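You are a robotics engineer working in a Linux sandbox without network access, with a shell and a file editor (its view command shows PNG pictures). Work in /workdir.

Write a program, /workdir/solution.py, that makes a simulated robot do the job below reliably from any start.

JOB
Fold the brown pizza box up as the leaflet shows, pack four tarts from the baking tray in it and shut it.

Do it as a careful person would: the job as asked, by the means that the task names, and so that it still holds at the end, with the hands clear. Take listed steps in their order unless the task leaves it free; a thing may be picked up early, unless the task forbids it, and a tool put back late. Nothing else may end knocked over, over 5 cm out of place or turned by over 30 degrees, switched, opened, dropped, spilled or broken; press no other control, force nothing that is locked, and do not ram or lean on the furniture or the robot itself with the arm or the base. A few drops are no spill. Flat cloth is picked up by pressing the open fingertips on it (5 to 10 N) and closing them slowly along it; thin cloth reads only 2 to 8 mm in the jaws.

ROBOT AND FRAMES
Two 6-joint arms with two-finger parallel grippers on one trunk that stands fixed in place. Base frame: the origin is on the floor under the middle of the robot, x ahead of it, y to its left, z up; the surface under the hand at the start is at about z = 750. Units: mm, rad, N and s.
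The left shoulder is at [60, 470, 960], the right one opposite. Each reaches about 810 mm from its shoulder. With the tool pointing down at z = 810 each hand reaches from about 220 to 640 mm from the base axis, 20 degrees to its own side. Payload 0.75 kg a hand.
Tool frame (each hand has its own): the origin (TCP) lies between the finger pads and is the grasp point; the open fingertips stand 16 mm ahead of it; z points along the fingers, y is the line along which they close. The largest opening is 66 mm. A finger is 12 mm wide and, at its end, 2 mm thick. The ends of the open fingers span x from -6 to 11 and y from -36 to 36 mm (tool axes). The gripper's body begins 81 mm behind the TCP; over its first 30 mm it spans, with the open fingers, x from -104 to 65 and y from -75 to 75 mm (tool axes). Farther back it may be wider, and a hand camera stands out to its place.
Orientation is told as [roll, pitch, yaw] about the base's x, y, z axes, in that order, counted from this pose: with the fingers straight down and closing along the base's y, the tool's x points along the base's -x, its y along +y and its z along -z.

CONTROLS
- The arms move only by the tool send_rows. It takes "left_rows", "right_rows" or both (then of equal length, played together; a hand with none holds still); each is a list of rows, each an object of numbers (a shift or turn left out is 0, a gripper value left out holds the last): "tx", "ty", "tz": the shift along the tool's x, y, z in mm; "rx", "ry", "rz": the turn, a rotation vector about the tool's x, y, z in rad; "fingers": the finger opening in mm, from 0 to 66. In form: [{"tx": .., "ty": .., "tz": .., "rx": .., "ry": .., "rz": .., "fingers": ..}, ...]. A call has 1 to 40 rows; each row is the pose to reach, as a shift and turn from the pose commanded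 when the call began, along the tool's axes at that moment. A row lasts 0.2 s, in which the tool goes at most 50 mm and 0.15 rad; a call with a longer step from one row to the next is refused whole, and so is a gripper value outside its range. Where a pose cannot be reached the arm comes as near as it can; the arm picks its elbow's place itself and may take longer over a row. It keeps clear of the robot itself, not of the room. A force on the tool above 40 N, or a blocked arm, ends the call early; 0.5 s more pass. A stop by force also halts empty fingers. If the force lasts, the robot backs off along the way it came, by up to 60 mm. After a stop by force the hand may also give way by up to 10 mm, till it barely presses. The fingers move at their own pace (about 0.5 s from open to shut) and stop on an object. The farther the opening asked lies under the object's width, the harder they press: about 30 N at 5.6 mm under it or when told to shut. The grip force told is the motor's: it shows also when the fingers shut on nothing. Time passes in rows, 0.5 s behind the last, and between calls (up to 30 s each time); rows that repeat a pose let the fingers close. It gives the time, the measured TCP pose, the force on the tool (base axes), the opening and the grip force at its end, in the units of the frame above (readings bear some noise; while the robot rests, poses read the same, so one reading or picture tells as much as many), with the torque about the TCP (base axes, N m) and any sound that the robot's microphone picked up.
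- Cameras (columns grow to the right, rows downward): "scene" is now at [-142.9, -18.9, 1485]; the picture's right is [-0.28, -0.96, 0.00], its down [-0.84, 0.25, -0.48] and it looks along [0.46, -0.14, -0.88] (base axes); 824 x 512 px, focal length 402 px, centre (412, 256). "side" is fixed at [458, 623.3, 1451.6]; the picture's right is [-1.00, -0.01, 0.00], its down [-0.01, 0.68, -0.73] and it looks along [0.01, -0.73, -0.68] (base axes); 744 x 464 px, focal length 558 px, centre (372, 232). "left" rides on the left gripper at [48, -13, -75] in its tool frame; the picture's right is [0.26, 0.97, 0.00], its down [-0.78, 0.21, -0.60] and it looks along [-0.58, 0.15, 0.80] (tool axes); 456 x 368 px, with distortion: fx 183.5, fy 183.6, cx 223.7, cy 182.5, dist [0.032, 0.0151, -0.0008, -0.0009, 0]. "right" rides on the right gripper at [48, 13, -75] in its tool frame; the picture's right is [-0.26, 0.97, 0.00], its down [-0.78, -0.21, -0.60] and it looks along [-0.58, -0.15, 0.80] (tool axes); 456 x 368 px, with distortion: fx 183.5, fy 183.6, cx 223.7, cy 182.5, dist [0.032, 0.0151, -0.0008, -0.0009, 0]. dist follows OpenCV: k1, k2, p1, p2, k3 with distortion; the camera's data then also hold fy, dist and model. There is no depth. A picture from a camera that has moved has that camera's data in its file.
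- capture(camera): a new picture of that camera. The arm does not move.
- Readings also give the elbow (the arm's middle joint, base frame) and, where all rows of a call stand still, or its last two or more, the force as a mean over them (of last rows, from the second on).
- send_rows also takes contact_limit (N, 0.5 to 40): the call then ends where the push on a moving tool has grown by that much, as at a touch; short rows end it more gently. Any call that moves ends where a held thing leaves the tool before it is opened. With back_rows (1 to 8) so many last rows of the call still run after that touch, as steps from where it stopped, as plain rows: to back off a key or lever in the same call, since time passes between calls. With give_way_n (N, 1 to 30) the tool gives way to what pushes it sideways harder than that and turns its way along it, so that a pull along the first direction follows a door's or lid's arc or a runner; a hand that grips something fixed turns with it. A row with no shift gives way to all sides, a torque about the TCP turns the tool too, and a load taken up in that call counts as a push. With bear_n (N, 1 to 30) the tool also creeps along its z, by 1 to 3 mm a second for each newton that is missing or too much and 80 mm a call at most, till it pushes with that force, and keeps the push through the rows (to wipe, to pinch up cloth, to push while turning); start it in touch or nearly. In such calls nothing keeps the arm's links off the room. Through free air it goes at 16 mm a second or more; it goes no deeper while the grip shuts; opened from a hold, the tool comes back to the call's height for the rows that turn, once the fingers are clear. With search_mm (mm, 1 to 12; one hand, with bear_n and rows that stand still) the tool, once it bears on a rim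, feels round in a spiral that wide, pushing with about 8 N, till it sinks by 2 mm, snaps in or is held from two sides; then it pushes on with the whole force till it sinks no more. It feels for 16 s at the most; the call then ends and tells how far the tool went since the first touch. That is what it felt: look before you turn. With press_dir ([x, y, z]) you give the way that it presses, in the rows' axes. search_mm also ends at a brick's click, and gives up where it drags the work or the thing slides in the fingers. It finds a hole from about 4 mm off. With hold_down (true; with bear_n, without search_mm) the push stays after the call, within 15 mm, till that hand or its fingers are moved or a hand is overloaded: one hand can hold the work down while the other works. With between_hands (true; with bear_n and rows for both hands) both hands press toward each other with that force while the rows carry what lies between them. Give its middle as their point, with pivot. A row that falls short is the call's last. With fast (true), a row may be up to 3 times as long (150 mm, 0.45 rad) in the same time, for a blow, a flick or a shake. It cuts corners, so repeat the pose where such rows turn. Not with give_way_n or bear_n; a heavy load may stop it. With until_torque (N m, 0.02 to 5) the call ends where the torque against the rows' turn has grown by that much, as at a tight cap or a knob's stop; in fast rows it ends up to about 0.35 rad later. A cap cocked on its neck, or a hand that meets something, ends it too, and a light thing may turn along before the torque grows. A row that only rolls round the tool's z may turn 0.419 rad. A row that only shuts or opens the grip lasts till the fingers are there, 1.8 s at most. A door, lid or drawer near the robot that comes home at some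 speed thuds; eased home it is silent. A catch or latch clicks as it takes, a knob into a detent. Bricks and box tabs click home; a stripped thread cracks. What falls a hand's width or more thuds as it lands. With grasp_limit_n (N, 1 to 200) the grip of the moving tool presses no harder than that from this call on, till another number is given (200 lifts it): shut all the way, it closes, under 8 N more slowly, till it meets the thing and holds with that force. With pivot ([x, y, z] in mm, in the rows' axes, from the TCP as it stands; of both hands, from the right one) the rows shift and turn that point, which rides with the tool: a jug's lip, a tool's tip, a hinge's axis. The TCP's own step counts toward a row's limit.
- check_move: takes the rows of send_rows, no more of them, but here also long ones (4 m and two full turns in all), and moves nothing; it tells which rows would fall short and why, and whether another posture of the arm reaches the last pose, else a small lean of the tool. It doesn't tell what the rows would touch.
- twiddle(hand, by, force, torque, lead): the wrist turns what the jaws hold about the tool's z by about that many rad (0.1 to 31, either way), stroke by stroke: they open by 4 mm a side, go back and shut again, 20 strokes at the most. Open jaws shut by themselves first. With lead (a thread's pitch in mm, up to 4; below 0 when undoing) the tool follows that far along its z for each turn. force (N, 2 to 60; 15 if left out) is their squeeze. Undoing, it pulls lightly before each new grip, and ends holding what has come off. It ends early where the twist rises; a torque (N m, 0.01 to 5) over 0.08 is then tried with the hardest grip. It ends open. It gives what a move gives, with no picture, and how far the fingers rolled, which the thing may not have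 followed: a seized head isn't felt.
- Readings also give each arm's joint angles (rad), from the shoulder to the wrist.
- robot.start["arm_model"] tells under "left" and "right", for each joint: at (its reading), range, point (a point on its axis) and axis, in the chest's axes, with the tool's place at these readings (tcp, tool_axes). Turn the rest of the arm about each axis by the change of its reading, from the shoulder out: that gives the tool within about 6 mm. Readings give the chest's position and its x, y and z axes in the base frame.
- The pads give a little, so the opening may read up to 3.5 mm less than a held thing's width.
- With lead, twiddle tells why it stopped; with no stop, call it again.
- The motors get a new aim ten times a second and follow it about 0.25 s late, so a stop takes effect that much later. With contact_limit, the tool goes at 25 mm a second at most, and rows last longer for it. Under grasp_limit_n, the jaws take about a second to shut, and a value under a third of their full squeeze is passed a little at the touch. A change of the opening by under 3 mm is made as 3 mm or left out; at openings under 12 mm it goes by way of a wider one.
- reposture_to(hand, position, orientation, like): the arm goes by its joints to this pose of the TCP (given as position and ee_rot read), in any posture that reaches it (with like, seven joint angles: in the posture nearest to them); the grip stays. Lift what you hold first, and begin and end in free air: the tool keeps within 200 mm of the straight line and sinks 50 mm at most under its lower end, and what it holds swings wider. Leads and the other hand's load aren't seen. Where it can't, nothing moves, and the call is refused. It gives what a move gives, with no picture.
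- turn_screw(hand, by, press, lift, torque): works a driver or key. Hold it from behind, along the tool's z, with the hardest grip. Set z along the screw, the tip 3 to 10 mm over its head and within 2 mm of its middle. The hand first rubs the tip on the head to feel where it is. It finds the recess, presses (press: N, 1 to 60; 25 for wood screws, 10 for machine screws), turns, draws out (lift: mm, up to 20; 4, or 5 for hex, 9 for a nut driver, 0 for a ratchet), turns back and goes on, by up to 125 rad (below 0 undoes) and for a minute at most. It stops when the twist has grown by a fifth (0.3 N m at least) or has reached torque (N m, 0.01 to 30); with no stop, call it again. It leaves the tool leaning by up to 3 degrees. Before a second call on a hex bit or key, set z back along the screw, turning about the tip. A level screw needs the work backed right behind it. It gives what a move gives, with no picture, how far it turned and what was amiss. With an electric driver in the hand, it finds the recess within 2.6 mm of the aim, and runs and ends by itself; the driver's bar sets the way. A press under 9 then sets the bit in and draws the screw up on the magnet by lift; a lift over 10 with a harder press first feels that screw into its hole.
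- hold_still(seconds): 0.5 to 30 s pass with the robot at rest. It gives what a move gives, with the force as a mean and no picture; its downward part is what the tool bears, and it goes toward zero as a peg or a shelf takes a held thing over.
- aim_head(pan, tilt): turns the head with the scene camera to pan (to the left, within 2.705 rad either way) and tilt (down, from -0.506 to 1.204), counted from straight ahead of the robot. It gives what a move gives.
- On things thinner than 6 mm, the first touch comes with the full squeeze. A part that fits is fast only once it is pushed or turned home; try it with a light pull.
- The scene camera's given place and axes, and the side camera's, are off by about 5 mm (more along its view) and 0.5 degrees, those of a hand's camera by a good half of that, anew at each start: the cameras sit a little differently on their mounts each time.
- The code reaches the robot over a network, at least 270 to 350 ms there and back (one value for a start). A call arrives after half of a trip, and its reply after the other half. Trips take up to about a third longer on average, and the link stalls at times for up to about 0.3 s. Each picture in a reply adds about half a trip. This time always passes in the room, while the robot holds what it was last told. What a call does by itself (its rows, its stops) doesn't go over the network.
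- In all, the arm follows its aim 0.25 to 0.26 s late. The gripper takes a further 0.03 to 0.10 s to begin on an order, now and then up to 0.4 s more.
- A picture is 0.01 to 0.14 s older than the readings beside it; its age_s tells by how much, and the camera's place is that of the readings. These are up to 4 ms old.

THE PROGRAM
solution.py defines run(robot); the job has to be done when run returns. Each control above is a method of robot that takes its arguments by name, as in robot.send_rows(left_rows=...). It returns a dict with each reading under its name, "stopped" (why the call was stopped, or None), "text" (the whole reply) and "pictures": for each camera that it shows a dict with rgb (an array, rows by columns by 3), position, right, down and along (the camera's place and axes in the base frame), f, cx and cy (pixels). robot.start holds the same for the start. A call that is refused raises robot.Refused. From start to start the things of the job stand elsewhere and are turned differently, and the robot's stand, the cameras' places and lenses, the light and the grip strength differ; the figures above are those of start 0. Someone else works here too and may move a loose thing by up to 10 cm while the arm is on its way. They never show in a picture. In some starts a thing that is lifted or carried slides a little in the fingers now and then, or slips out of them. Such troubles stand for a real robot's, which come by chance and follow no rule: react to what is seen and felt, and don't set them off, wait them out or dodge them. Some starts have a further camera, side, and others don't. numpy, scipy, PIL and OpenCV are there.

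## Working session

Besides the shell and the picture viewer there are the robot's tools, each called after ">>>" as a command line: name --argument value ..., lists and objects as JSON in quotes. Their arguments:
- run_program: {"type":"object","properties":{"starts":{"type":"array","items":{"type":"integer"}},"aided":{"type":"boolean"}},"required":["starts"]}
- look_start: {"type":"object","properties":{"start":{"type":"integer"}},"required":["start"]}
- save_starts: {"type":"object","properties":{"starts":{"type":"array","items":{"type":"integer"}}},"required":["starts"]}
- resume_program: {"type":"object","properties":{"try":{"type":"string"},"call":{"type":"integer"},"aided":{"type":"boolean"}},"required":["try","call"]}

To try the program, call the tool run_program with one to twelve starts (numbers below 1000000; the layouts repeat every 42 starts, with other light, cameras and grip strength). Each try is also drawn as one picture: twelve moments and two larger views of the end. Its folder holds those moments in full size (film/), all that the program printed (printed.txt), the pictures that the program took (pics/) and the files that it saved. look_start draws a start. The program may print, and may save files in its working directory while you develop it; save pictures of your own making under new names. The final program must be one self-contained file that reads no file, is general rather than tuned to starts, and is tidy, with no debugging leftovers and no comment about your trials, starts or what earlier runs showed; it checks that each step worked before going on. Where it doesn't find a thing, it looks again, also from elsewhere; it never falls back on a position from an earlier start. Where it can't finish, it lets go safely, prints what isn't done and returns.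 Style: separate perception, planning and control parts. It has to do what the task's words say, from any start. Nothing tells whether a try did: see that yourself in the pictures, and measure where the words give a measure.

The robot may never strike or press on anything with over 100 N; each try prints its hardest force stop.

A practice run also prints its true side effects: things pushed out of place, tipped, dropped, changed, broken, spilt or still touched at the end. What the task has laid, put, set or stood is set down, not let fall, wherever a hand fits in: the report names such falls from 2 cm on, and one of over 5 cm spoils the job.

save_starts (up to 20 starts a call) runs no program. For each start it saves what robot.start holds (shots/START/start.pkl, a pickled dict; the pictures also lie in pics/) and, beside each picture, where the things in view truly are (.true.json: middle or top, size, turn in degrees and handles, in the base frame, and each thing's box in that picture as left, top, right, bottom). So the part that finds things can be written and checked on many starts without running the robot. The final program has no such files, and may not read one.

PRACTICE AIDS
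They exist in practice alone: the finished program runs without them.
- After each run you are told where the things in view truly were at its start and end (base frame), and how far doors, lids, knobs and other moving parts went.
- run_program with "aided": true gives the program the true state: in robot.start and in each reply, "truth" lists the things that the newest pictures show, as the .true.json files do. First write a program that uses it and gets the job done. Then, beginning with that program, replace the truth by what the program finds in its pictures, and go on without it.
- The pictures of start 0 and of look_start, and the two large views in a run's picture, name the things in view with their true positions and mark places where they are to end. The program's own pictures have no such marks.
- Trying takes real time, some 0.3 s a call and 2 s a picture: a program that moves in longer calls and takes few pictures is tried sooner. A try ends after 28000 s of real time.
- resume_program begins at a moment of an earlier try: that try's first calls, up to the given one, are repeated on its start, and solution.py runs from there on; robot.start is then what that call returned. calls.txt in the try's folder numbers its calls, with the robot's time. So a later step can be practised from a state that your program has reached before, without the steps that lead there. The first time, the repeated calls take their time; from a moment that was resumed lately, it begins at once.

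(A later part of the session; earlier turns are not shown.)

```bash
cd /workdir; sed -n 420,770p src/f_job.py
```

```text
# ==========================================================================

def tip_back(bench, force):
    """Creases the back wall by tipping the box onto it.  A firm grip would work the front wall's tabs loose."""
    arm = bench.right
    bench.hover(arm, shift(z=70) @ FRONT_GRIP)
    arm.work(above(FRONT_GRIP, (48, 25, 8, 0, 0), 40.0) + [Step(FRONT_GRIP, 0.0)] * 2, grasp_limit_n=force)
    bench.expect({'back': angle, 'lid': -4} for angle in (0, 25, 35, 45))
    arm.work(tipping(np.linspace(0, 96, 19)))
    bench.tell('tipped'); bench.peek('back lid front top inner')  #D
    arm.wait(4)
    arm.work(tipping(np.linspace(96, 0, 19)) + tipping([0]) + [Step(FRONT_GRIP, 40.0)] * 2
             + above(FRONT_GRIP, (30, 70), OPEN))
    bench.overview()


def hold_box(bench):
    """The left hand takes the box by its near side."""
    arm, shape = bench.left, bench.shape
    bench.hover(arm, shift(0, 40, 70) @ SIDE_GRIP @ shift(z=-40), 12)
    bench.hover(arm, SIDE_GRIP @ shift(z=-60), 0)
    arm.work(behind(SIDE_GRIP, (45, 30, 30), 36.0))
    arm.true_up()
    arm.work(behind(SIDE_GRIP, (15, 5, 0, 0)) + [Step(SIDE_GRIP, 0.0)] * 2, grasp_limit_n=200)
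    bench.tell('held', arm=arm)  #D
    bench.shape = shape
    bench.overview(6)


def stand_lid(bench):
    """Takes the lid by its end and bends it up till it stands."""
    def grips(flip, way, radius=-18):
        return [tab_grip(TWISTS['flap'][0], flip, folds, radius) for folds in way]

    arm = bench.right
    flipped = bench.flip_for(lambda flip: grips(flip, between(bench.folds, LID_BENT, 12)))
    bench.hover(arm, grips(flipped, [bench.folds], 85)[0], 3)
    up = grips(flipped, between(bench.folds, LID_BENT, 16))
    down = grips(flipped, between(bench.folds | LID_BENT, LID_STANDING, 8))
    bench.expect([{}, {'back': 40, 'lid': 20}, LID_STANDING])
    arm.work(behind(up[0], (78, 48, 18, 0, 0), OPEN) + [Step(up[0], 0.0)] * 2, grasp_limit_n=15)
    arm.work([Step(tip) for tip in up])
    bench.tell('bent'); bench.peek('back lid')  #D
    arm.wait(4)
    arm.work([Step(tip) for tip in down]
             + [Step(down[-1], OPEN)] * 2 + behind(down[-1], (28, 58, 88)))
    bench.overview(6)


def twist_tab(bench, name):
    """Takes a wing or the flap by its faces, twists it past its place, and lets go where it comes to rest."""
    def room(choice):
        out, _ = twisting(*choice, bench.folds)
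        return min(arm.room([bench.box @ tip for tip in [out[0] @ shift(z=-45)] + out[::3] + out[-1:]]), 0.1)

    arm = bench.right
    how, flipped = max(((how, flip) for how in TWISTS[name] for flip in (False, True)), key=room)
    bench.hover(arm, tab_grip(how, flipped, bench.folds) @ shift(z=-45), 3)
    out, back = twisting(how, flipped, bench.folds)
    bench.expect({name: angle} for angle in (bench.angle(name), 50, rest_after(how.goal)))
    arm.work(behind(out[0], (38, 30, 30), OPEN))
    arm.true_up()
    arm.work(behind(out[0], (15, 0, 0)) + [Step(out[0], 0.0)] * 2, grasp_limit_n=22)
    arm.work([Step(tip) for tip in out + out[-1:]])
    bench.tell('twisted'); bench.peek('back lid flap fw nw top')  #D
    arm.wait(4)
    arm.work([Step(tip) for tip in back] + behind(back[-1], (0, 0), 30.0) + behind(back[-1], (12, 25))
             + behind(back[-1], (45,), OPEN))
    bench.overview(6)


# ==========================================================================
# Control: the tarts
# ==========================================================================

TART_GRIP_FORCE, UPRIGHT_REACH, RIGHT_REACH = 4.0, 565.0, 612.0


def pick(bench, arm, tart, lean):
    """Finds a tart near where it was seen and takes it up."""
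    def grip():
        return tart_grip(tart, arm.bearing(tart), lean)

    for height in (85, 50, 50):
        bench.move(arm, grip() @ shift(z=-height))
        view = arm.picture()
        seen = [each for each in find_tarts(view, arm.camera()) if beside_box(bench.box, each)]
        near = min(seen, key=lambda each: np.linalg.norm(each - tart), default=None)
        if near is None or np.linalg.norm(near - tart) > 45:
            raise Failure('a tart is not where it was seen')
        last, tart = tart, fit_tart(view, arm.camera(), near)
        bench.tell_tart(arm, near, tart)  #D
        if tart is None:
            raise Failure('a tart\'s rim is unclear')
        if height < 85 and np.linalg.norm(tart - last) < 12:
            break
    arm.follow(behind(grip(), (35, 24, 24)))
    arm.true_up()
    arm.follow(behind(grip(), (12, 3, 0, 0)))
    arm.grip([0.0] * 3, grasp_limit_n=TART_GRIP_FORCE)
    bench.tell('gripped', arm=arm)  #D
    if not 1.4 * TART_RADIUS < arm.reading('width') < 2.3 * TART_RADIUS:
        raise Failure('the fingers missed a tart')
    arm.laden = True
    arm.follow(above(grip(), (5, 15, TABLE + TART_CARRIED - tart[2])))


def put(arm, way):
    """Carries the tart through these tip frames, sets it down at the last and leaves it."""
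    steps = [step for a, b in zip([arm.tip(arm.aim)] + way, way[:-1]) for step in straight(a, b)]
    arm.follow(steps + straight(way[-2], shift(z=8) @ way[-1], pace=10) + above(way[-1], (8, 8)))
    if arm.reading('width') < 1.4 * TART_RADIUS:
        raise Failure('a tart slipped from the fingers')
    arm.true_up()
    arm.follow(above(way[-1], (4, 1, 0, 0)))
    arm.laden, width = False, min(arm.reading('width') + 12, OPEN)
    arm.follow(behind(way[-1], (0, 0, 0), width) + behind(way[-1], (8, 20, 45, 80)))


def hand_over(bench, tart):
    """The left hand brings a tart to where the right one reaches it."""
    left, right = bench.left, bench.right

    def reaches(arm, middle, lean):
        grip = tart_grip(middle, arm.bearing(middle), lean)
        return arm.room([grip, grip @ shift(z=-85), shift(z=35) @ grip]) > 0.1

    places = [place for place in handover_places(bench.box, bench.edge, bench.tray_places, bench.tarts)
              if right.distance(place) < RIGHT_REACH - 15]
    choices = ((lean, place) for lean in (25, 35, 12) if reaches(left, tart, lean)
               for place in places[:12] if reaches(left, place, lean))
    lean, place = next(choices, (None, None))
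    if place is None:
        raise Failure('a tart is out of reach')
    pick(bench, left, tart, lean)
    end = tart_grip(place, left.bearing(place), lean)
    put(left, [shift(z=TABLE + TART_CARRIED - place[2]) @ end, end])
    bench.park(left)
    return place


def pack(bench, tart):
    """The right hand sets a tart in the box and checks that it is there."""
    arm = bench.right
    x, y = free_place(bench.packed)
    yaw = 45 if x < 0 or y > 0 else 135
    pick(bench, arm, tart, max(arm.distance(tart) - UPRIGHT_REACH, 0) / 3.5)
    way = [tart_grip(middle, yaw) for middle in ((x, 150, TART_CARRIED), (x, 135, TART_OVER_WALL),
                                                 (x, min(y, 45), TART_OVER_WALL), (x, y, TART_IN_BOX))]
    put(arm, [arm.box @ tip for tip in way])
    count_packed(bench)


def count_packed(bench):
    """Looks into the box, which also refreshes its place."""
    arm = bench.right
    bench.hover(arm, PACKING_VIEW)
    view = arm.picture()
    tarts = [tart for tart in find_tarts(view, arm.camera()) if in_box(arm.box, tart)]
    bench.packed = [apply(inv(arm.box), tart) for tart in tarts]
    bench.tell_packed()  #D


# ==========================================================================
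# Control: shutting
# ==========================================================================

def shut_lid(bench):
    """The right hand levers the lid down while the left one stops the box and then guides the flap in."""
    left, right = bench.left, bench.right
    shape = bench.shape
    bench.hover(left, horn(150, 90).tip, 10, 0.0)
    left.work([horn(125, 60), horn(110, 38), horn(104, 32), horn(104, 32)])
    left.true_up()
    left.work([horn(y, 32) for y in (99, 95, 93, 93)])
    bench.shape = shape
    bench.overview(6)
    flipped = bench.flip_for(lambda flip: [step.tip for step in lowering(flip, bench.folds)])
    steps = lowering(flipped, bench.folds)
    bench.move(right, right.box @ shift(0, -55, 60) @ steps[0].tip)
    right.work([Step(shift(0, -5 - 0.8 * rise, rise) @ steps[0].tip, steps[0].fingers) for rise in (40, 20, 0, 0)])
    right.true_up()
    sprung = [{'back': 46, 'lid': 40}, {'back': 60, 'lid': 55}, {'back': 80, 'lid': 70}]
    bench.expect(sprung)
    right.work(steps[:15], contact_limit=22)  #D
    bench.tell('upright'); bench.peek('back lid flap fw nw top', 'left')  #D
    steps = steps[15:]  #D
    right.work(steps, contact_limit=22)
    right.work(lid_press(flipped, 68, 3))
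    bench.tell('lowered'); bench.peek('back lid flap fw nw top', 'left')  #D
    left.work([horn(102, 32), horn(120, 38), horn(145, 60), horn(150, 90), horn(150, 90)])
    bench.expect([HALF_SHUT])
    bench.look(left, 5)
    bench.expect(sprung + [SHUT])
    height = apply(panel_frames(bench.folds)['flap'], (0, -350, 0))[2] - 6
    left.work([horn(y, height) for y in (135, 120, 112, 112)])
    left.true_up()
    left.work(guiding(height))
    bench.tell('guided', arm=left); bench.peek('back lid flap fw nw top', 'left')  #D
    right.work(lid_press(flipped, 76, 4) + lid_press(flipped, 80, 6) + lid_press(flipped, 82, 9) * 2)
    bench.tell('tucked'); bench.peek('back lid flap fw nw top', 'left')  #D
    left.work([horn(y, z) for y, z in ((78, 57), (84, 59), (95, 62), (120, 75), (150, 90))])
    right.work(lid_press(flipped, 86, 5) + lid_press(flipped, 90, 6) + lid_press(flipped, 90, 9) * 2)
    bench.tell('home')  #D
    end = on_lid(flipped, 90, 90, 18, 0).tip
    right.work([Step(shift(0, y, z) @ end) for y, z in ((0, 3), (-3, 10), (-12, 30), (-30, 70), (-40, 120))])
    right.wait(5)
    bench.look(left, 5)


# ==========================================================================
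# The job
# ==========================================================================

def repeat(action, measure, marks, trouble):
    """Repeats an action till the measure passes its mark; there is one mark for each time that it is taken."""
    for mark in marks[:-1]:
        if measure() > mark:
            return
        action()
    if measure() <= marks[-1]:
        raise Failure(trouble)


def find_things(bench):
    for arm in (bench.left, bench.right):
        bench.park(arm)
    bench.scan()
    bench.survey(bench.right)


def fold_sides(bench):
    crease(bench, 'near side', lambda: first_station(bench.box, bench.edge))
    bring(bench, folding_station(bench.edge, bench.tarts), 25)
    crease(bench, 'far side', lambda: folding_station(bench.edge, bench.tarts))


def fold_ears(bench):
    def twist(name):
        bring(bench, folding_station(bench.edge, bench.tarts), 50)
        twist_ear(bench, name)

    for ear in EARS:
        repeat(lambda: twist(ear), lambda: bench.angle(ear), (78, 78, 75, 68), f'the {ear} does not stay in')


def crease_front(bench):
    for name in ('inner wall', 'front wall'):
        crease(bench, name, lambda: folding_station(bench.edge, bench.tarts))


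def roll_front(bench):
    def roll():
        bring(bench, bench.station, 15)
        bench.survey(bench.left)
        turn_over(bench)
        squeeze_wall(bench)
        lock_wall(bench)
        bench.park(bench.left)
        bench.overview()

    if bench.station is None:
        bench.find_loose_tarts()
        bench.station = shared_station(bench.edge, bench.tarts)
    repeat(roll, lambda: bench.angle('front'), [80] * 4, 'the front wall does not stay locked')


def raise_back(bench):
    def tip():
        bring(bench, bench.station, 25)
        tip_back(bench, next(forces))

    forces = iter((8, 12, 16))
    repeat(tip, lambda: bench.angle('back'), (35, 35, 30, 22), 'the back wall does not stay up')
    bench.expect([WALL_SPRUNG, WALL_LOCKED], 3)
    bench.hover(bench.right, PACKING_VIEW)
    roll_front(bench)


def fold_lid(bench):
    bring(bench, bench.station, 25)
    hold_box(bench)
    repeat(lambda: stand_lid(bench), lambda: bench.angle('back', 'lid'), [68] * 4, 'the lid does not stand')
    for name, least in LEAST_REST.items():
        repeat(lambda: twist_tab(bench, name), lambda: bench.angle(name), [least] * 5, f'the {name} does not stay in')
    bench.let_go(bench.left)
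    bench.park(bench.left)


def pack_tarts(bench):
    right = bench.right
    count_packed(bench)
    for _ in range(8):
        if len(bench.packed) >= 4:
            return
        bench.find_loose_tarts()
        bench.tray_places = bench.tray_places or bench.tarts
        tart = min(bench.tarts, key=right.distance)
        if right.distance(tart) > RIGHT_REACH:
            tart = hand_over(bench, tart)
        pack(bench, tart)
    raise Failure('the tarts do not stay in the box')


def shut_box(bench):
    def shut():
        bring(bench, bench.station, 25)
        shut_lid(bench)

    repeat(shut, lambda: bench.angle('back', 'lid'), [174] * 4, 'the lid does not stay shut')
    for arm in (bench.left, bench.right):
        bench.park(arm)


STAGES = [('finding the box', find_things), ('folding the sides', fold_sides), ('folding the ears', fold_ears),
          ('creasing the front wall', crease_front), ('rolling the front wall over', roll_front),
          ('raising the back wall', raise_back), ('folding the lid', fold_lid),
          ('packing the tarts', pack_tarts), ('shutting the box', shut_box)]
TRIES = 6


def carry_out(bench, stage):
    """Does one stage; after a trouble it lets go, looks afresh and goes on.  Returns the last trouble, if any."""
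    trouble = None
    for _ in range(TRIES):
        try:
            if trouble:
                bench.clear_hands()
                bench.scan()
                bench.overview(20)
            return stage(bench)
        except (Failure, bench.robot.Refused) as error:
            trouble = error
            bench.tell_trouble(error)  #D
    return trouble


def run(robot):
    bench = Bench(robot)
    for number, (_, stage) in enumerate(STAGES):
        trouble = carry_out(bench, stage)
        if trouble:
            carry_out(bench, Bench.clear_hands)
            print(f'Stopped because {trouble}. Not done: ' + ', '.join(name for name, _ in STAGES[number:]) + '.')
            return
    print('The box is folded, packed with four tarts and shut.')
```

```bash
cd /workdir; cat src/d_plan.py
```

```text
# ==========================================================================
# Planning: places and steps, in the box frame unless said otherwise
# ==========================================================================

# A tip frame, the opening, the force to push with and how far along the tool's y that force acts.
Step = namedtuple('Step', 'tip fingers push lever', defaults=(None, np.zeros(3), 0.0))
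PRESS, HARDEST_PRESS, HOVER, OVER_LID = 14.0, 35.0, 70.0, 280.0

PARKS = {'left': shift(300, 420, 980) @ turn(z=-15) @ DOWN, 'right': shift(280, -580, 1030) @ turn(z=-20) @ DOWN}
LOW_VIEW = shift(-20, -120, 140) @ turn(z=90) @ DOWN
HIGH_VIEW = shift(10, -115, OVER_LID) @ turn(z=-90) @ DOWN
WALL_VIEW = shift(10, -40, 150) @ turn(z=60) @ DOWN
PACKING_VIEW = shift(-10, 0, 150) @ turn(z=60) @ DOWN
SURVEYS = {
    'right': [shift(0, -130, 140) @ turn(z=90) @ DOWN,
              shift(-130, -150, 110) @ turn(x=30) @ DOWN,
              shift(-30, -40, 140) @ turn(z=-70) @ turn(x=30) @ DOWN,
              shift(-70, -60, 90) @ turn(z=90) @ turn(x=35) @ DOWN],
    'left': [shift(0, 150, 140) @ turn(x=-20) @ turn(z=-90) @ DOWN,
             shift(-70, 90, 130) @ turn(x=-25) @ DOWN,
             shift(-30, 110, 110) @ turn(x=-35) @ turn(z=-50) @ DOWN]}


def downward(force):
    return np.array([0, 0, -force])


def above(tip, rises, fingers=None):
    return [Step(shift(z=rise) @ tip, fingers) for rise in rises]


def behind(tip, distances, fingers=None):
    return [Step(tip @ shift(z=-distance), fingers) for distance in distances]


def pressing(tip, forces):
    return [Step(tip, None, downward(force)) for force in forces]


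def between(start, end, count):
    """Folds on the way from one set to another."""
    return [{**start, **{name: start.get(name, 0.0) * (1 - share) + angle * share for name, angle in end.items()}}
            for share in np.linspace(0, 1, count)]


def rest_after(angle):
    """Where a crease comes to rest after it was held at this angle."""
    return 0.64 * angle - 6.5


# ---- where the box is worked on (base frame) ----

def first_station(box, edge):
    """The nearest place where the flat blank's near side lies on the table and within reach."""
    x = np.clip(box[0, 3], max(edge + 160, 420), max(edge + 160, 500))
    y = np.clip(box[1, 3], -420, math.sqrt(max(450 ** 2 - (x - 60) ** 2, 140 ** 2)) - 470)
    return shift(x, y, TABLE) @ turn(z=heading(box))


def folding_station(edge, tarts):
    return shift(max(edge + 150, 420), min(-290, min(tart[1] for tart in tarts) - 280), TABLE)


def over_lid(tip, bearing):
    """Tip frames above the standing lid, the nearest to this one first: more upright, then nearer to the shoulder."""
    raised = shift(z=max(TABLE + OVER_LID - tip[2, 3], 0)) @ tip
    upright = shift(*raised[:3, 3]) @ turn(z=heading(raised @ DOWN)) @ DOWN
    return ([blend(raised, upright, share) for share in (0, 0.3, 0.6, 1)]
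            + [shift(-back * cos(bearing), -back * sin(bearing)) @ upright for back in range(25, 250, 25)])


def shared_station(edge, tarts):
    """A place that both hands reach, clear of the tarts."""
    x = np.clip(edge + 100, 365, 402)
    return shift(x, np.clip(min(tart[1] for tart in tarts) - 210, -213 - 0.75 * (402 - x), -205), TABLE)


# ---- the walls ----

def crease_frame(name):
    """A panel's crease in the flat blank's coordinates, with y toward the panel."""
    panel = PANELS[name]
    return shift(*panel.crease) @ turn(z=math.degrees(math.atan2(panel.axis[1], panel.axis[0])))


DRAG_GRIP = shift(-30, -20, CARD) @ turn(z=90) @ DOWN
CARRY_GRIP = crease_frame('near side') @ shift(z=CARD / 2) @ turn(x=-5) @ shift(z=WALL - 16) @ DOWN

# What is folded by pinching: each hinge's share of the fold, its crease and length, how far in
# from the crease a fingertip may press, the angle that it should rest at and the angle to bend it to.
Flap = namedtuple('Flap', 'hinges crease length inset rest goal')
FLAPS = {
    'near side': Flap({'near side': 1}, crease_frame('near side'), WALL, 54, 83, 156),
    'far side': Flap({'far side': 1}, crease_frame('far side'), WALL, 54, 83, 156),
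    'inner wall': Flap({'top': 0.08, 'inner': 0.92}, shift(0, 145.5), 46.0, 42, 84, 172),
    'front wall': Flap({'front': 1}, crease_frame('front'), 54.5, 54, 25, 76),
}
DRAGS = (5.0, 8.0, 2.0)


def folded(flap, angle):
    return {hinge: share * angle for hinge, share in flap.hinges.items()}


# The hand's yaw on each ear before it is folded, which leaves the wrist room to twist it.
EARS = {'far back ear': 90, 'near back ear': -90, 'near front ear': 90, 'far front ear': -90}
EAR_PUSH = 2.0


def ear_grip(name, folds, radius=30.0, depth=15.0):
    """The tip frame that holds an ear by its faces from above."""
    side = PANELS[name].parent
    x, y = PANELS[side].crease[0], PANELS[name].crease[1]
    upright = shift(x, y + math.copysign(radius, y), WALL - depth) @ turn(z=EARS[name]) @ DOWN
    return panel_frames({**folds, side: max(folds[side], 80)})[name] @ inv(panel_frames({side: 90})[name]) @ upright


class Pinch:
    """Steps for folding a flap whose parent panel lies on the table: the inner fingertip presses on
    the parent, inset from the crease, while the outer one works the flap.  On a low flap the whole hand also
    drags inward, which relieves the inner fingertip.  The crease frame lies on the table with y toward the flap."""
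    GAP, SQUEEZE, LEVEL, FIRM = 6.0, 7.0, -3.0, 23.0

    def __init__(self, flap, flipped, angle, drag=0.0):
        self.crease, self.length, self.goal, self.angle = flap.crease, flap.length, flap.goal, angle
        self.drag = drag if angle < 40 else 0.0
        self.reach = flap.length * cos(min(angle, 90)) + CARD / 2 * sin(angle)
        self.inset = min(flap.inset, OPEN - self.reach - self.GAP)
        self.flip = turn(z=180 * flipped)
        self.sign = -1 if flipped else 1
        self.reached, self.way_back = angle, []

    def step(self, roll, width, press=PRESS, rise=0.0, drag=0.0):
        tilt = width * sin(roll) + CARD
        anchor = shift(0, -self.inset, CARD - min(tilt, 0) + 3.2 * sin(max(roll, 0)) + rise)
        tip = self.crease @ anchor @ turn(x=roll) @ shift(0, width / 2) @ DOWN @ self.flip
        push = self.crease[:3, :3] @ (0, -drag, -press)
        return Step(tip, width, push, -self.sign * width / 2 * np.clip(tilt, -1, 1))

    def above(self, height):
        return self.step(0, OPEN, 0, height).tip

    def rolls(self):
        return [self.step(roll, 50).tip for roll in range(0, 49, 4)]

    def near(self, roll):
        return [self.step(roll, OPEN, 0, rise) for rise in (40, 18, 9, 7)]

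    def land(self, roll):
        return [self.step(roll, OPEN, 0, rise) for rise in (4, 2, 0.5)] + [self.step(roll, OPEN, press) for press in (5, 10, PRESS)]

    def nip(self):
        return self.reach + self.inset - self.SQUEEZE

    def anchor(self, tip, width):
        """Takes over where the fingers, at this tip frame and opening, have nipped the flap's edge."""
        inner = apply(inv(self.crease) @ tip, (0, -self.sign * width / 2, 0))[1]
        self.inset = max(width - self.reach + 0.095 * self.length * sin(self.angle), 4)
        self.crease = self.crease @ shift(y=inner + self.inset)

    def stuck(self, roll):
        """The opening and the flap's angle at this roll, if the nipped edge sticks on the outer finger."""
        depth = self.length * sin(self.angle)
        rise = min(depth + self.inset * sin(roll), self.length)
        width = math.sqrt(self.length ** 2 - rise ** 2) + self.inset * cos(roll) - 0.095 * depth
        return width, roll + math.degrees(math.asin(rise / self.length))

    def lift(self, start, end):
        """Rolls the hand about the firmly pressed inner tip, with the grip left as it is."""
        self.reached, self.way_back = self.stuck(end)[1], np.linspace((end, self.stuck(end)[0]), (20, OPEN), 5)
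        return [self.step(roll, self.stuck(roll)[0], self.FIRM, drag=self.drag)._replace(fingers=None)
                for roll in np.linspace(start, end, int((end - start) / 2) + 2)[1:]]

    def fold(self, roll):
        """The nipped edge sticks on the outer finger while the hand rolls about the inner tip.  Once the
        flap is steep enough to slide on the finger, the outer tip sweeps it round the crease."""
        stuck, goal, sweeps = self.stuck, self.goal, self.goal > 115
        end = next((now for now in np.arange(roll + 2, 46) if stuck(now)[1] > (now + 55 if sweeps else goal)), 46)
        rolls = np.linspace(roll + 2, end, int((end - roll) / 4.5) + 2)
        steps = [self.step(now, stuck(now)[0], drag=self.drag) for now in rolls]
        if self.angle < 40:
            steps = [step._replace(fingers=max(stuck(end)[0] - self.SQUEEZE, 0)) for step in steps]
        last, self.reached = (end, stuck(end)[0]), stuck(end)[1]
        if end == 46 or not sweeps:
            self.way_back = np.linspace(last, (min(end, 20), OPEN), 6)
            return steps
        radius = min(0.6 * self.length, 0.62 * self.inset)

        def on_arc(at):
            x, z = self.inset + radius * cos(at) + CARD / 2 * sin(at), radius * sin(at) - CARD * cos(at)
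            return math.degrees(math.atan2(z, x)), math.hypot(x, z)

        path = list(np.linspace(last, on_arc(115), 7)[1:]) + [on_arc(at) for at in np.linspace(115, goal, 6)[1:]]
        self.reached, self.way_back = goal, [on_arc(at) for at in np.linspace(goal, 100, 6)]
        return steps + [self.step(*place) for place in path]

    def release(self, opening):
        """The hand eases off and rolls back before it lifts, as a steeply rolled fingertip may have dug into the card."""
        steps = [self.step(*self.way_back[0], PRESS / 2)._replace(fingers=None)] * 2
        for roll, width in self.way_back[1:]:
            opening = min(width, opening + 6)
            steps.append(self.step(roll, opening, PRESS / 2))
        steps += [self.step(roll, opening, 0, rise)._replace(fingers=None) for rise in (2, 8, 15)]
        for share in np.linspace(0, 1, 5)[1:]:
            steps.append(self.step(roll * (1 - 0.4 * share), opening + (OPEN - opening) * share, 0, 16 + 8 * share))
        return steps + [self.step(0.45 * roll, OPEN, 0, 45), self.step(0.3 * roll, OPEN, 0, 70)]


class RollOver:
    """The left hand's steps for rolling the inner wall over the ears while the box is held down.  The hand leans
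    outward: its lower fingertip pushes the front wall upright, then the upper one presses the inner wall round."""
    UPRIGHT, OUTER, INNER, TORQUE, PLACE = 88.0, 35.0, 30.0, 130.0, -58.0
    HOOKED = {'front': UPRIGHT, 'top': 52, 'inner': 88}

    def __init__(self, folds):
        self.folds = folds

    def hand(self, lower_tip, width, lean, back=0.0):
        return shift(*lower_tip) @ turn(x=-lean) @ shift(self.PLACE, -width / 2, back) @ DOWN

    def wall_push(self, angle, torque=0.0, gap=0.0, back=0.0):
        wall = panel_frames({'front': angle})['front']
        lean = np.interp(angle, (40, self.UPRIGHT), (45, 32))
        tip = self.hand(apply(wall, (0, 91.5 + self.OUTER, 0)) + (0, gap, 0), OPEN, lean, back)
        return Step(tip, OPEN, wall[:3, 2] * torque / self.OUTER, OPEN / 2)

    def approach(self):
        return [self.wall_push(self.folds['front'], 0, 22, back) for back in (75, 40, 15, 0, 0)]

    def raise_wall(self):
        start = self.folds['front']
        return [self.wall_push(start, 0, 10)] + [self.wall_push(angle, min(3.5 * (angle - start), self.TORQUE))
                                                 for angle in np.linspace(start, self.UPRIGHT, 12)]

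    def wall_turn(self, share, clear=0.0):
        folds = between({**self.folds, 'front': self.UPRIGHT}, self.HOOKED, 101)[round(100 * share)]
        upper = apply(panel_frames(folds)['inner'], (0, 146.4 + self.INNER, 0))
        lean, span = 32, 94 - upper[1]
        lower = upper + (0, span, -span * sin(lean) / cos(lean))
        push = np.array([0, np.interp(share, (0, 0.6), (-4, -1)), np.interp(share, (0, 0.4, 1), (0, -7, -11))])
        width = span / cos(lean) + clear
        return Step(self.hand(lower, width, lean), width, push, -width / 2 * min(3 * share, 1))

    def reach_over(self):
        return [self.wall_turn(0, clear) for clear in (20, 15, 10, 5)]

    def turn_over(self, start, end):
        return [self.wall_turn(share) for share in np.linspace(start, end, 7)]

    @staticmethod
    def release(tip):
        return [Step(tip @ shift(z=-back), width) for width, back in ((30, 0), (36, 10), (42, 30), (55, 60), (OPEN, 90))]


PIN = shift(0, -45, CARD) @ turn(x=15) @ turn(z=90) @ DOWN
RIDGE = shift(-55, 75, 49) @ turn(x=-40) @ DOWN
WALL_LOCKED = {'front': 90, 'top': 84, 'inner': 96, 'near side': 89, 'far side': 89,
               'near front ear': 90, 'far front ear': 90}
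WALL_HOOKED = WALL_LOCKED | {'top': 24, 'inner': 127}
WALL_SPRUNG = {'front': 53, 'top': 33, 'inner': 83}


def astride(width, height, gap=0.0):
    """The right hand astride the front wall, with the outer fingertip this gap outside it."""
    return Step(shift(56, 93 + gap - width / 2, height) @ turn(y=13) @ DOWN, width)


# ---- the lid ----

FRONT_GRIP = shift(45, 88.5, 18) @ DOWN
SIDE_GRIP = shift(-86.5, 33, 30) @ turn(x=-45) @ turn(z=-90) @ DOWN
LID_BENT, LID_STANDING, LID_LAID_BACK = {'back': 52, 'lid': 74}, {'back': 46, 'lid': 40}, {'back': 42, 'lid': 25}

# Twists of a panel on the lid, best first: where along its crease the hand holds it,
# the hand's lean along that crease and the angle to bend it to.
Twist = namedtuple('Twist', 'name place lean goal')
TWISTS = {'far wing': [Twist('far wing', -281, 57, 154), Twist('far wing', -279, 74, 120)],
          'near wing': [Twist('near wing', -283, -62, 154)],
          'flap': [Twist('flap', 0, 0, 100)]}
LEAST_REST = {'far wing': 80, 'near wing': 80, 'flap': 40}


def tipping(angles):
    """Steps that tip the box backward by its front wall, so that the back wall bends against the table."""
    hinge = shift(0, -91.5, CARD / 2)
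    return [Step(hinge @ turn(x=angle) @ inv(hinge) @ FRONT_GRIP, None, downward(min(5, angle / 5))) for angle in angles]


def tab_grip(how, flipped, folds, radius=27.0):
    """The tip frame that holds a wing or the flap by its faces, this far from its crease."""
    crease = panel_frames(folds)['lid'] @ shift(0, how.place) @ crease_frame(how.name) @ shift(z=CARD / 2)
    return (crease @ turn(x=folds.get(how.name, 0.0) - 90) @ shift(z=radius) @ turn(y=how.lean)
            @ DOWN @ turn(z=180 * flipped))


def twisting(how, flipped, folds):
    """Tip frames that bend a wing or the flap, and those that bring it back to where it rests."""
    bent = {how.name: how.goal} | (LID_LAID_BACK if how.name == 'flap' else {})
    rested = between(folds, bent, 11)[1] | {how.name: rest_after(how.goal)}
    return [[tab_grip(how, flipped, each) for each in way]
            for way in (between(folds, bent, 24), between(folds | bent, rested, 10))]


# ---- shutting ----

SHUT = {'back': 89, 'lid': 93, 'flap': 87}
HALF_SHUT = {'back': 90, 'lid': 68}
SHUTTING_X = -20.0


def on_lid(flipped, back, lid, lean, gap, along=55.0, width=OPEN, forward=0.0, down=0.0):
    """A step with one fingertip on the lid, this far along it from its crease, and the other behind the back wall."""
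    spot = apply(panel_frames({'back': back, 'lid': lid})['lid'], (SHUTTING_X, -139.5 - along, 0))
    tip = shift(*spot) @ shift(0, -gap) @ turn(x=lean) @ shift(0, -width / 2 - 1) @ turn(z=180 * flipped) @ DOWN
    return Step(tip, width, np.array([0, forward, -down]))


def lowering(flipped, folds):
    """Steps that push the back wall upright, which keeps the wings off the ears,
    and then bring the lid down till its flap hangs before the front wall."""
    back, lid = folds['back'], min(folds['lid'], 44)
    way = np.array([(back, lid, 52, 25, 20, 26, 0, 0), (back, lid, 52, 0, 20, 26, 0, 0),
                    (70, lid + 6, 54, -2, 18, 28, 2.5, 0), (90, lid + 9, 54, -3, 18, 30, 4.5, 0.5),
                    (90, 58, 45, -3, 38, 50, 4.5, 2), (90, 68, 37, -3, 55, OPEN, 3, 3)])
    return [on_lid(flipped, *(a + share * (b - a))) for a, b in zip(way, way[1:]) for share in np.linspace(0, 1, 6)[1:]]


def lid_press(flipped, angle, force):
    return [on_lid(flipped, 90, angle, 37 - (angle - 68) * 0.85, -3, forward=1.5, down=force)] * 3


def horn(y, z, push=0.0):
    """The left hand's shut fingers as a slope that guides the flap in behind the front wall."""
    return Step(shift(SHUTTING_X, y + 2, z) @ turn(x=-38) @ DOWN, 0.0, np.array([0, -push, 0]))


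def guiding(height):
    """Steps that push the flap's edge, which hangs at this height, in over the front wall."""
    way = [(104, height, 0), (96, height - 2, 1), (90, height - 5, 2), (90, height - 5, 2), (83, height - 8, 3),
           (77, height - 11, 3), (77, height - 11, 3), (75, 64, 3), (75, 59, 3), (75, 55, 3), (75, 55, 3)]
    return [horn(*place) for place in way]


# ---- the tarts ----

TART_PLACES = [(-31, -25), (31, -25), (31, 36), (-31, 36)]
TART_IN_BOX = CARD + TART_HEIGHT
TART_CARRIED, TART_OVER_WALL = TART_HEIGHT + 32, TART_HEIGHT + 60


def tart_grip(middle, yaw, lean=0.0):
    """The tip frame that holds a tart by its rim, given the middle of its top."""
    return shift(*middle) @ turn(z=yaw) @ turn(y=-lean) @ DOWN @ shift(z=14)


def in_box(box, tart):
    return np.abs(apply(inv(box), tart)[:2]).max() < 80


def beside_box(box, tart):
    x, y, _ = apply(inv(box), tart)
    return y > 105 or (y > -60 and abs(x) > 105)


def free_place(packed):
    """The next place in the box, given the places of the tarts that are in it."""
    def gap(place):
        return min([np.linalg.norm(tart[:2] - place) for tart in packed], default=np.inf)

    spare = [(x, y) for y in range(-35, 46, 5) for x in range(-45, 46, 5)]
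    return next((place for place in TART_PLACES if gap(place) > 2 * TART_RADIUS + 2), None) or max(spare, key=gap)


def handover_places(box, edge, tray_places, tarts):
    """Where a tart can be put down for the other hand (base frame): free places on the tray, then on the table."""
    table = [np.array([x, y, TABLE + TART_HEIGHT]) for x in np.arange(edge + 35, 560, 10) for y in range(-110, 140, 10)]
    table = [place for place in table if all(np.linalg.norm(place - other) > 100 for other in tray_places)]
    table.sort(key=lambda place: np.linalg.norm(place[:2] - (380, -20)))
    return [place for place in tray_places + table
            if apply(inv(box), place)[1] > 148 and all(np.linalg.norm(place - tart) > 70 for tart in tarts)]


def straight(a, b, fingers=None, pace=18.0):
    change = untwist(inv(a) @ b)
    count = int(max(np.linalg.norm(change[:3]) / pace, np.linalg.norm(change[3:]) / 6)) + 1
    return [Step(blend(a, b, share), fingers) for share in np.arange(1, count + 1) / count]
```

```bash
cd /workdir; cat src/a_geom.py src/b_box.py
```

```text
"""Folds a pizza box from its blank, packs four tarts in it and shuts it.

Lengths are in mm and angles in degrees, except joint angles, which are in rad.
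The box frame lies on the table under the middle of the box's floor, with y
toward the roll-over front wall and x toward the side far from the robot.
The tip frame has the tool's axes and lies midway between the fingertips.
"""
import math
from collections import namedtuple

import cv2
import numpy as np
from scipy.linalg import block_diag
from scipy.spatial.transform import Rotation


# ==========================================================================
# Geometry
# ==========================================================================

def sin(degrees):
    return math.sin(math.radians(degrees))


def cos(degrees):
    return math.cos(math.radians(degrees))


def pose(rotation, position):
    frame = np.eye(4)
    frame[:3, :3] = rotation
    frame[:3, 3] = position
    return frame


def shift(x=0.0, y=0.0, z=0.0):
    return pose(np.eye(3), (x, y, z))


def twist(six):
    """The frame with this shift and rotation vector."""
    return pose(Rotation.from_rotvec(np.radians(six[3:6])).as_matrix(), six[:3])


def untwist(frame):
    return np.r_[frame[:3, 3], np.degrees(Rotation.from_matrix(frame[:3, :3]).as_rotvec())]


def turn(x=0.0, y=0.0, z=0.0):
    return twist([0, 0, 0, x, y, z])


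def inv(frame):
    return pose(frame[:3, :3].T, -frame[:3, :3].T @ frame[:3, 3])


def apply(frame, points):
    return np.asarray(points, float) @ frame[:3, :3].T + frame[:3, 3]


def blend(a, b, share):
    return a @ twist(untwist(inv(a) @ b) * share)


def heading(frame):
    return math.degrees(math.atan2(frame[1, 0], frame[0, 0]))


def square_up(columns):
    """The rotation nearest to three measured axes."""
    u, _, v = np.linalg.svd(np.array(columns, float).T)
    return u @ v


def unit(vectors):
    return vectors / (np.linalg.norm(vectors, axis=-1, keepdims=True) + 1e-9)


def slopes(function, at, step=0.02):
    """The Jacobian of a function, by differences."""
    middle = function(at)
    return np.array([(function(at + step * e) - middle) / step for e in np.eye(len(at))]).T


def inside(polygon, points):
    a = np.asarray(polygon, float)
    b = np.roll(a, -1, 0)
    x, y = points[:, :1], points[:, 1:2]
    with np.errstate(all='ignore'):
        crossing = a[:, 0] + (y - a[:, 1]) * (b[:, 0] - a[:, 0]) / (b[:, 1] - a[:, 1])
        return (((a[:, 1] > y) != (b[:, 1] > y)) & (x < crossing)).sum(1) % 2 == 1


DOWN = turn(y=180)
TIP = shift(3.7, 0, 16)
OPEN = 66.0
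TABLE = 750.0


class Chain:
    """One arm's six joints, from the robot's own arm model."""
    USED = [0, 1, 3, 4, 5, 6]

    def __init__(self, model, chest):
        self.zero = np.array(model['at'])[self.USED]
        self.limits = np.array(model['range'])[self.USED]
        self.points = np.array(model['point'])[self.USED] + chest
        self.axes = unit(np.array(model['axis'])[self.USED])
        self.tool = pose(square_up(model['tool_axes']), np.array(model['tcp']) + chest)
        self.shoulder = self.points[1]

    def forward(self, joints):
        """The tool's frame and its Jacobian."""
        frame, axes, points = np.eye(4), [], []
        turns = Rotation.from_rotvec(self.axes * (joints - self.zero)[:, None]).as_matrix()
        for axis, point, rotation in zip(self.axes, self.points, turns):
            axes.append(frame[:3, :3] @ axis)
            points.append(frame[:3, :3] @ point + frame[:3, 3])
            frame = frame @ pose(rotation, point - rotation @ point)
        frame = frame @ self.tool
        return frame, np.vstack([np.cross(axes, frame[:3, 3] - points).T, np.transpose(axes)])

    def frame(self, joints):
        return self.forward(joints)[0]

    def solve(self, target, joints):
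        """The joints nearest to the given ones that reach the target, and what they miss it by."""
        weights = np.array([1, 1, 1, 200, 200, 200.0])
        for _ in range(60):
            frame, jacobian = self.forward(joints)
            rotation = Rotation.from_matrix(target[:3, :3] @ frame[:3, :3].T).as_rotvec()
            error = np.r_[target[:3, 3] - frame[:3, 3], rotation] * weights
            if np.abs(error).max() < 0.02:
                break
            jacobian = jacobian * weights[:, None]
            step = np.linalg.solve(jacobian.T @ jacobian + 9 * np.eye(6), jacobian.T @ error)
            joints = joints + step / max(1, np.abs(step).max() / 0.3)
        return joints, np.abs(error).max()


# ==========================================================================
# The box: panels of the flat blank, each hinged to its parent
# ==========================================================================

CARD = 2.8
WALL = 48.0
SIDES = {'near': -1, 'far': 1}
Panel = namedtuple('Panel', 'parent crease axis outline')


def mirrored(outline):
    return [(-x, y) for x, y in outline[::-1]]


def blank_panels():
    def across(parent, crease, way, half):
        return Panel(parent, (0, crease), (way, 0), half + mirrored(half))

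    panels = {
        'floor': across(None, 0, 1, [(86.5, -91.5), (86.5, 91.5)]),
        'front': across('floor', 91.5, 1, [(86.5, 91.5), (86.5, 139.5)]),
        'top': across('front', 139.5, 1, [(82.5, 139.5), (82.5, 146.4)]),
        'inner': across('top', 146.4, 1, [(82.5, 146.4), (82.5, 191.5), (64, 191.5),
                                          (62, 194), (31, 194), (29, 191.5)]),
        'back': across('floor', -91.5, -1, [(86.5, -139.5), (86.5, -91.5)]),
        'lid': across('back', -139.5, -1, [(82, -312), (82, -139.5)]),
        'flap': across('lid', -312, -1, [(66, -350), (77, -312)]),
    }
    for name, sign in SIDES.items():
        place = list if sign > 0 else mirrored
        side = name + ' side'
        panels[side] = Panel('floor', (86.5 * sign, 0), (0, -sign), place(
            [(86.5, -88), (134.5, -88), (134.5, 88), (86.5, 88)]))
        panels[name + ' front ear'] = Panel(side, (0, 88), (1, 0), place(
            [(89.5, 88), (133, 88), (133, 128), (120, 146.5), (89.5, 146.5)]))
        panels[name + ' back ear'] = Panel(side, (0, -88), (-1, 0), place(
            [(89.5, -142), (120, -142), (133, -124), (133, -88), (89.5, -88)]))
        panels[name + ' wing'] = Panel('lid', (82 * sign, 0), (0, -sign), place(
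            [(82, -303), (121, -291), (121, -187), (109, -168), (95, -153), (82, -147)]))
    return panels


PANELS = blank_panels()
SLOTS = [[(x - 18, 82), (x - 18, 87), (x + 18, 87), (x + 18, 82)] for x in (47, -47)]


def panel_frames(folds):
    """For each panel, the map from the flat blank's coordinates to the box frame."""
    frames = {None: np.eye(4)}
    for name, panel in PANELS.items():
        hinge = np.array([*panel.crease, CARD / 2])
        rotation = turn(*np.multiply(panel.axis, folds.get(name, 0.0)))[:3, :3]
        frames[name] = frames[panel.parent] @ pose(rotation, hinge - rotation @ hinge)
    del frames[None]
    return frames


def edge_samples(gap=5.0):
    """Rows of panel number, place and direction along all edges of the blank."""
    rows = []
    for number, (name, panel) in enumerate(PANELS.items()):
        for outline in [panel.outline] + (SLOTS if name == 'floor' else []):
            corners = np.array(outline, float)
            for a, b in zip(corners, np.roll(corners, -1, 0)):
                count = int(np.linalg.norm(b - a) / gap + 0.1)
                rows += [(number, *(a + (i + 0.5) / count * (b - a)), *unit(b - a)) for i in range(count)]
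    return np.array(rows)


EDGES = edge_samples()


def ray_hits(frames, eye, points):
    """Per panel and point, where the ray through the point meets the panel: 1 at the point, inf if never."""
    hits = np.full((len(PANELS), len(points)), np.inf)
    for number, (name, panel) in enumerate(PANELS.items()):
        back = inv(frames[name])
        start = apply(back, eye)
        way = apply(back, points) - start
        with np.errstate(all='ignore'):
            share = (CARD / 2 - start[2]) / way[:, 2]
            spot = start + share[:, None] * way
        met = (share > 0) & inside(panel.outline, spot)
        for slot in SLOTS if name == 'floor' else []:
            met &= ~inside(slot, spot)
        hits[number, met] = share[met]
    return hits
```

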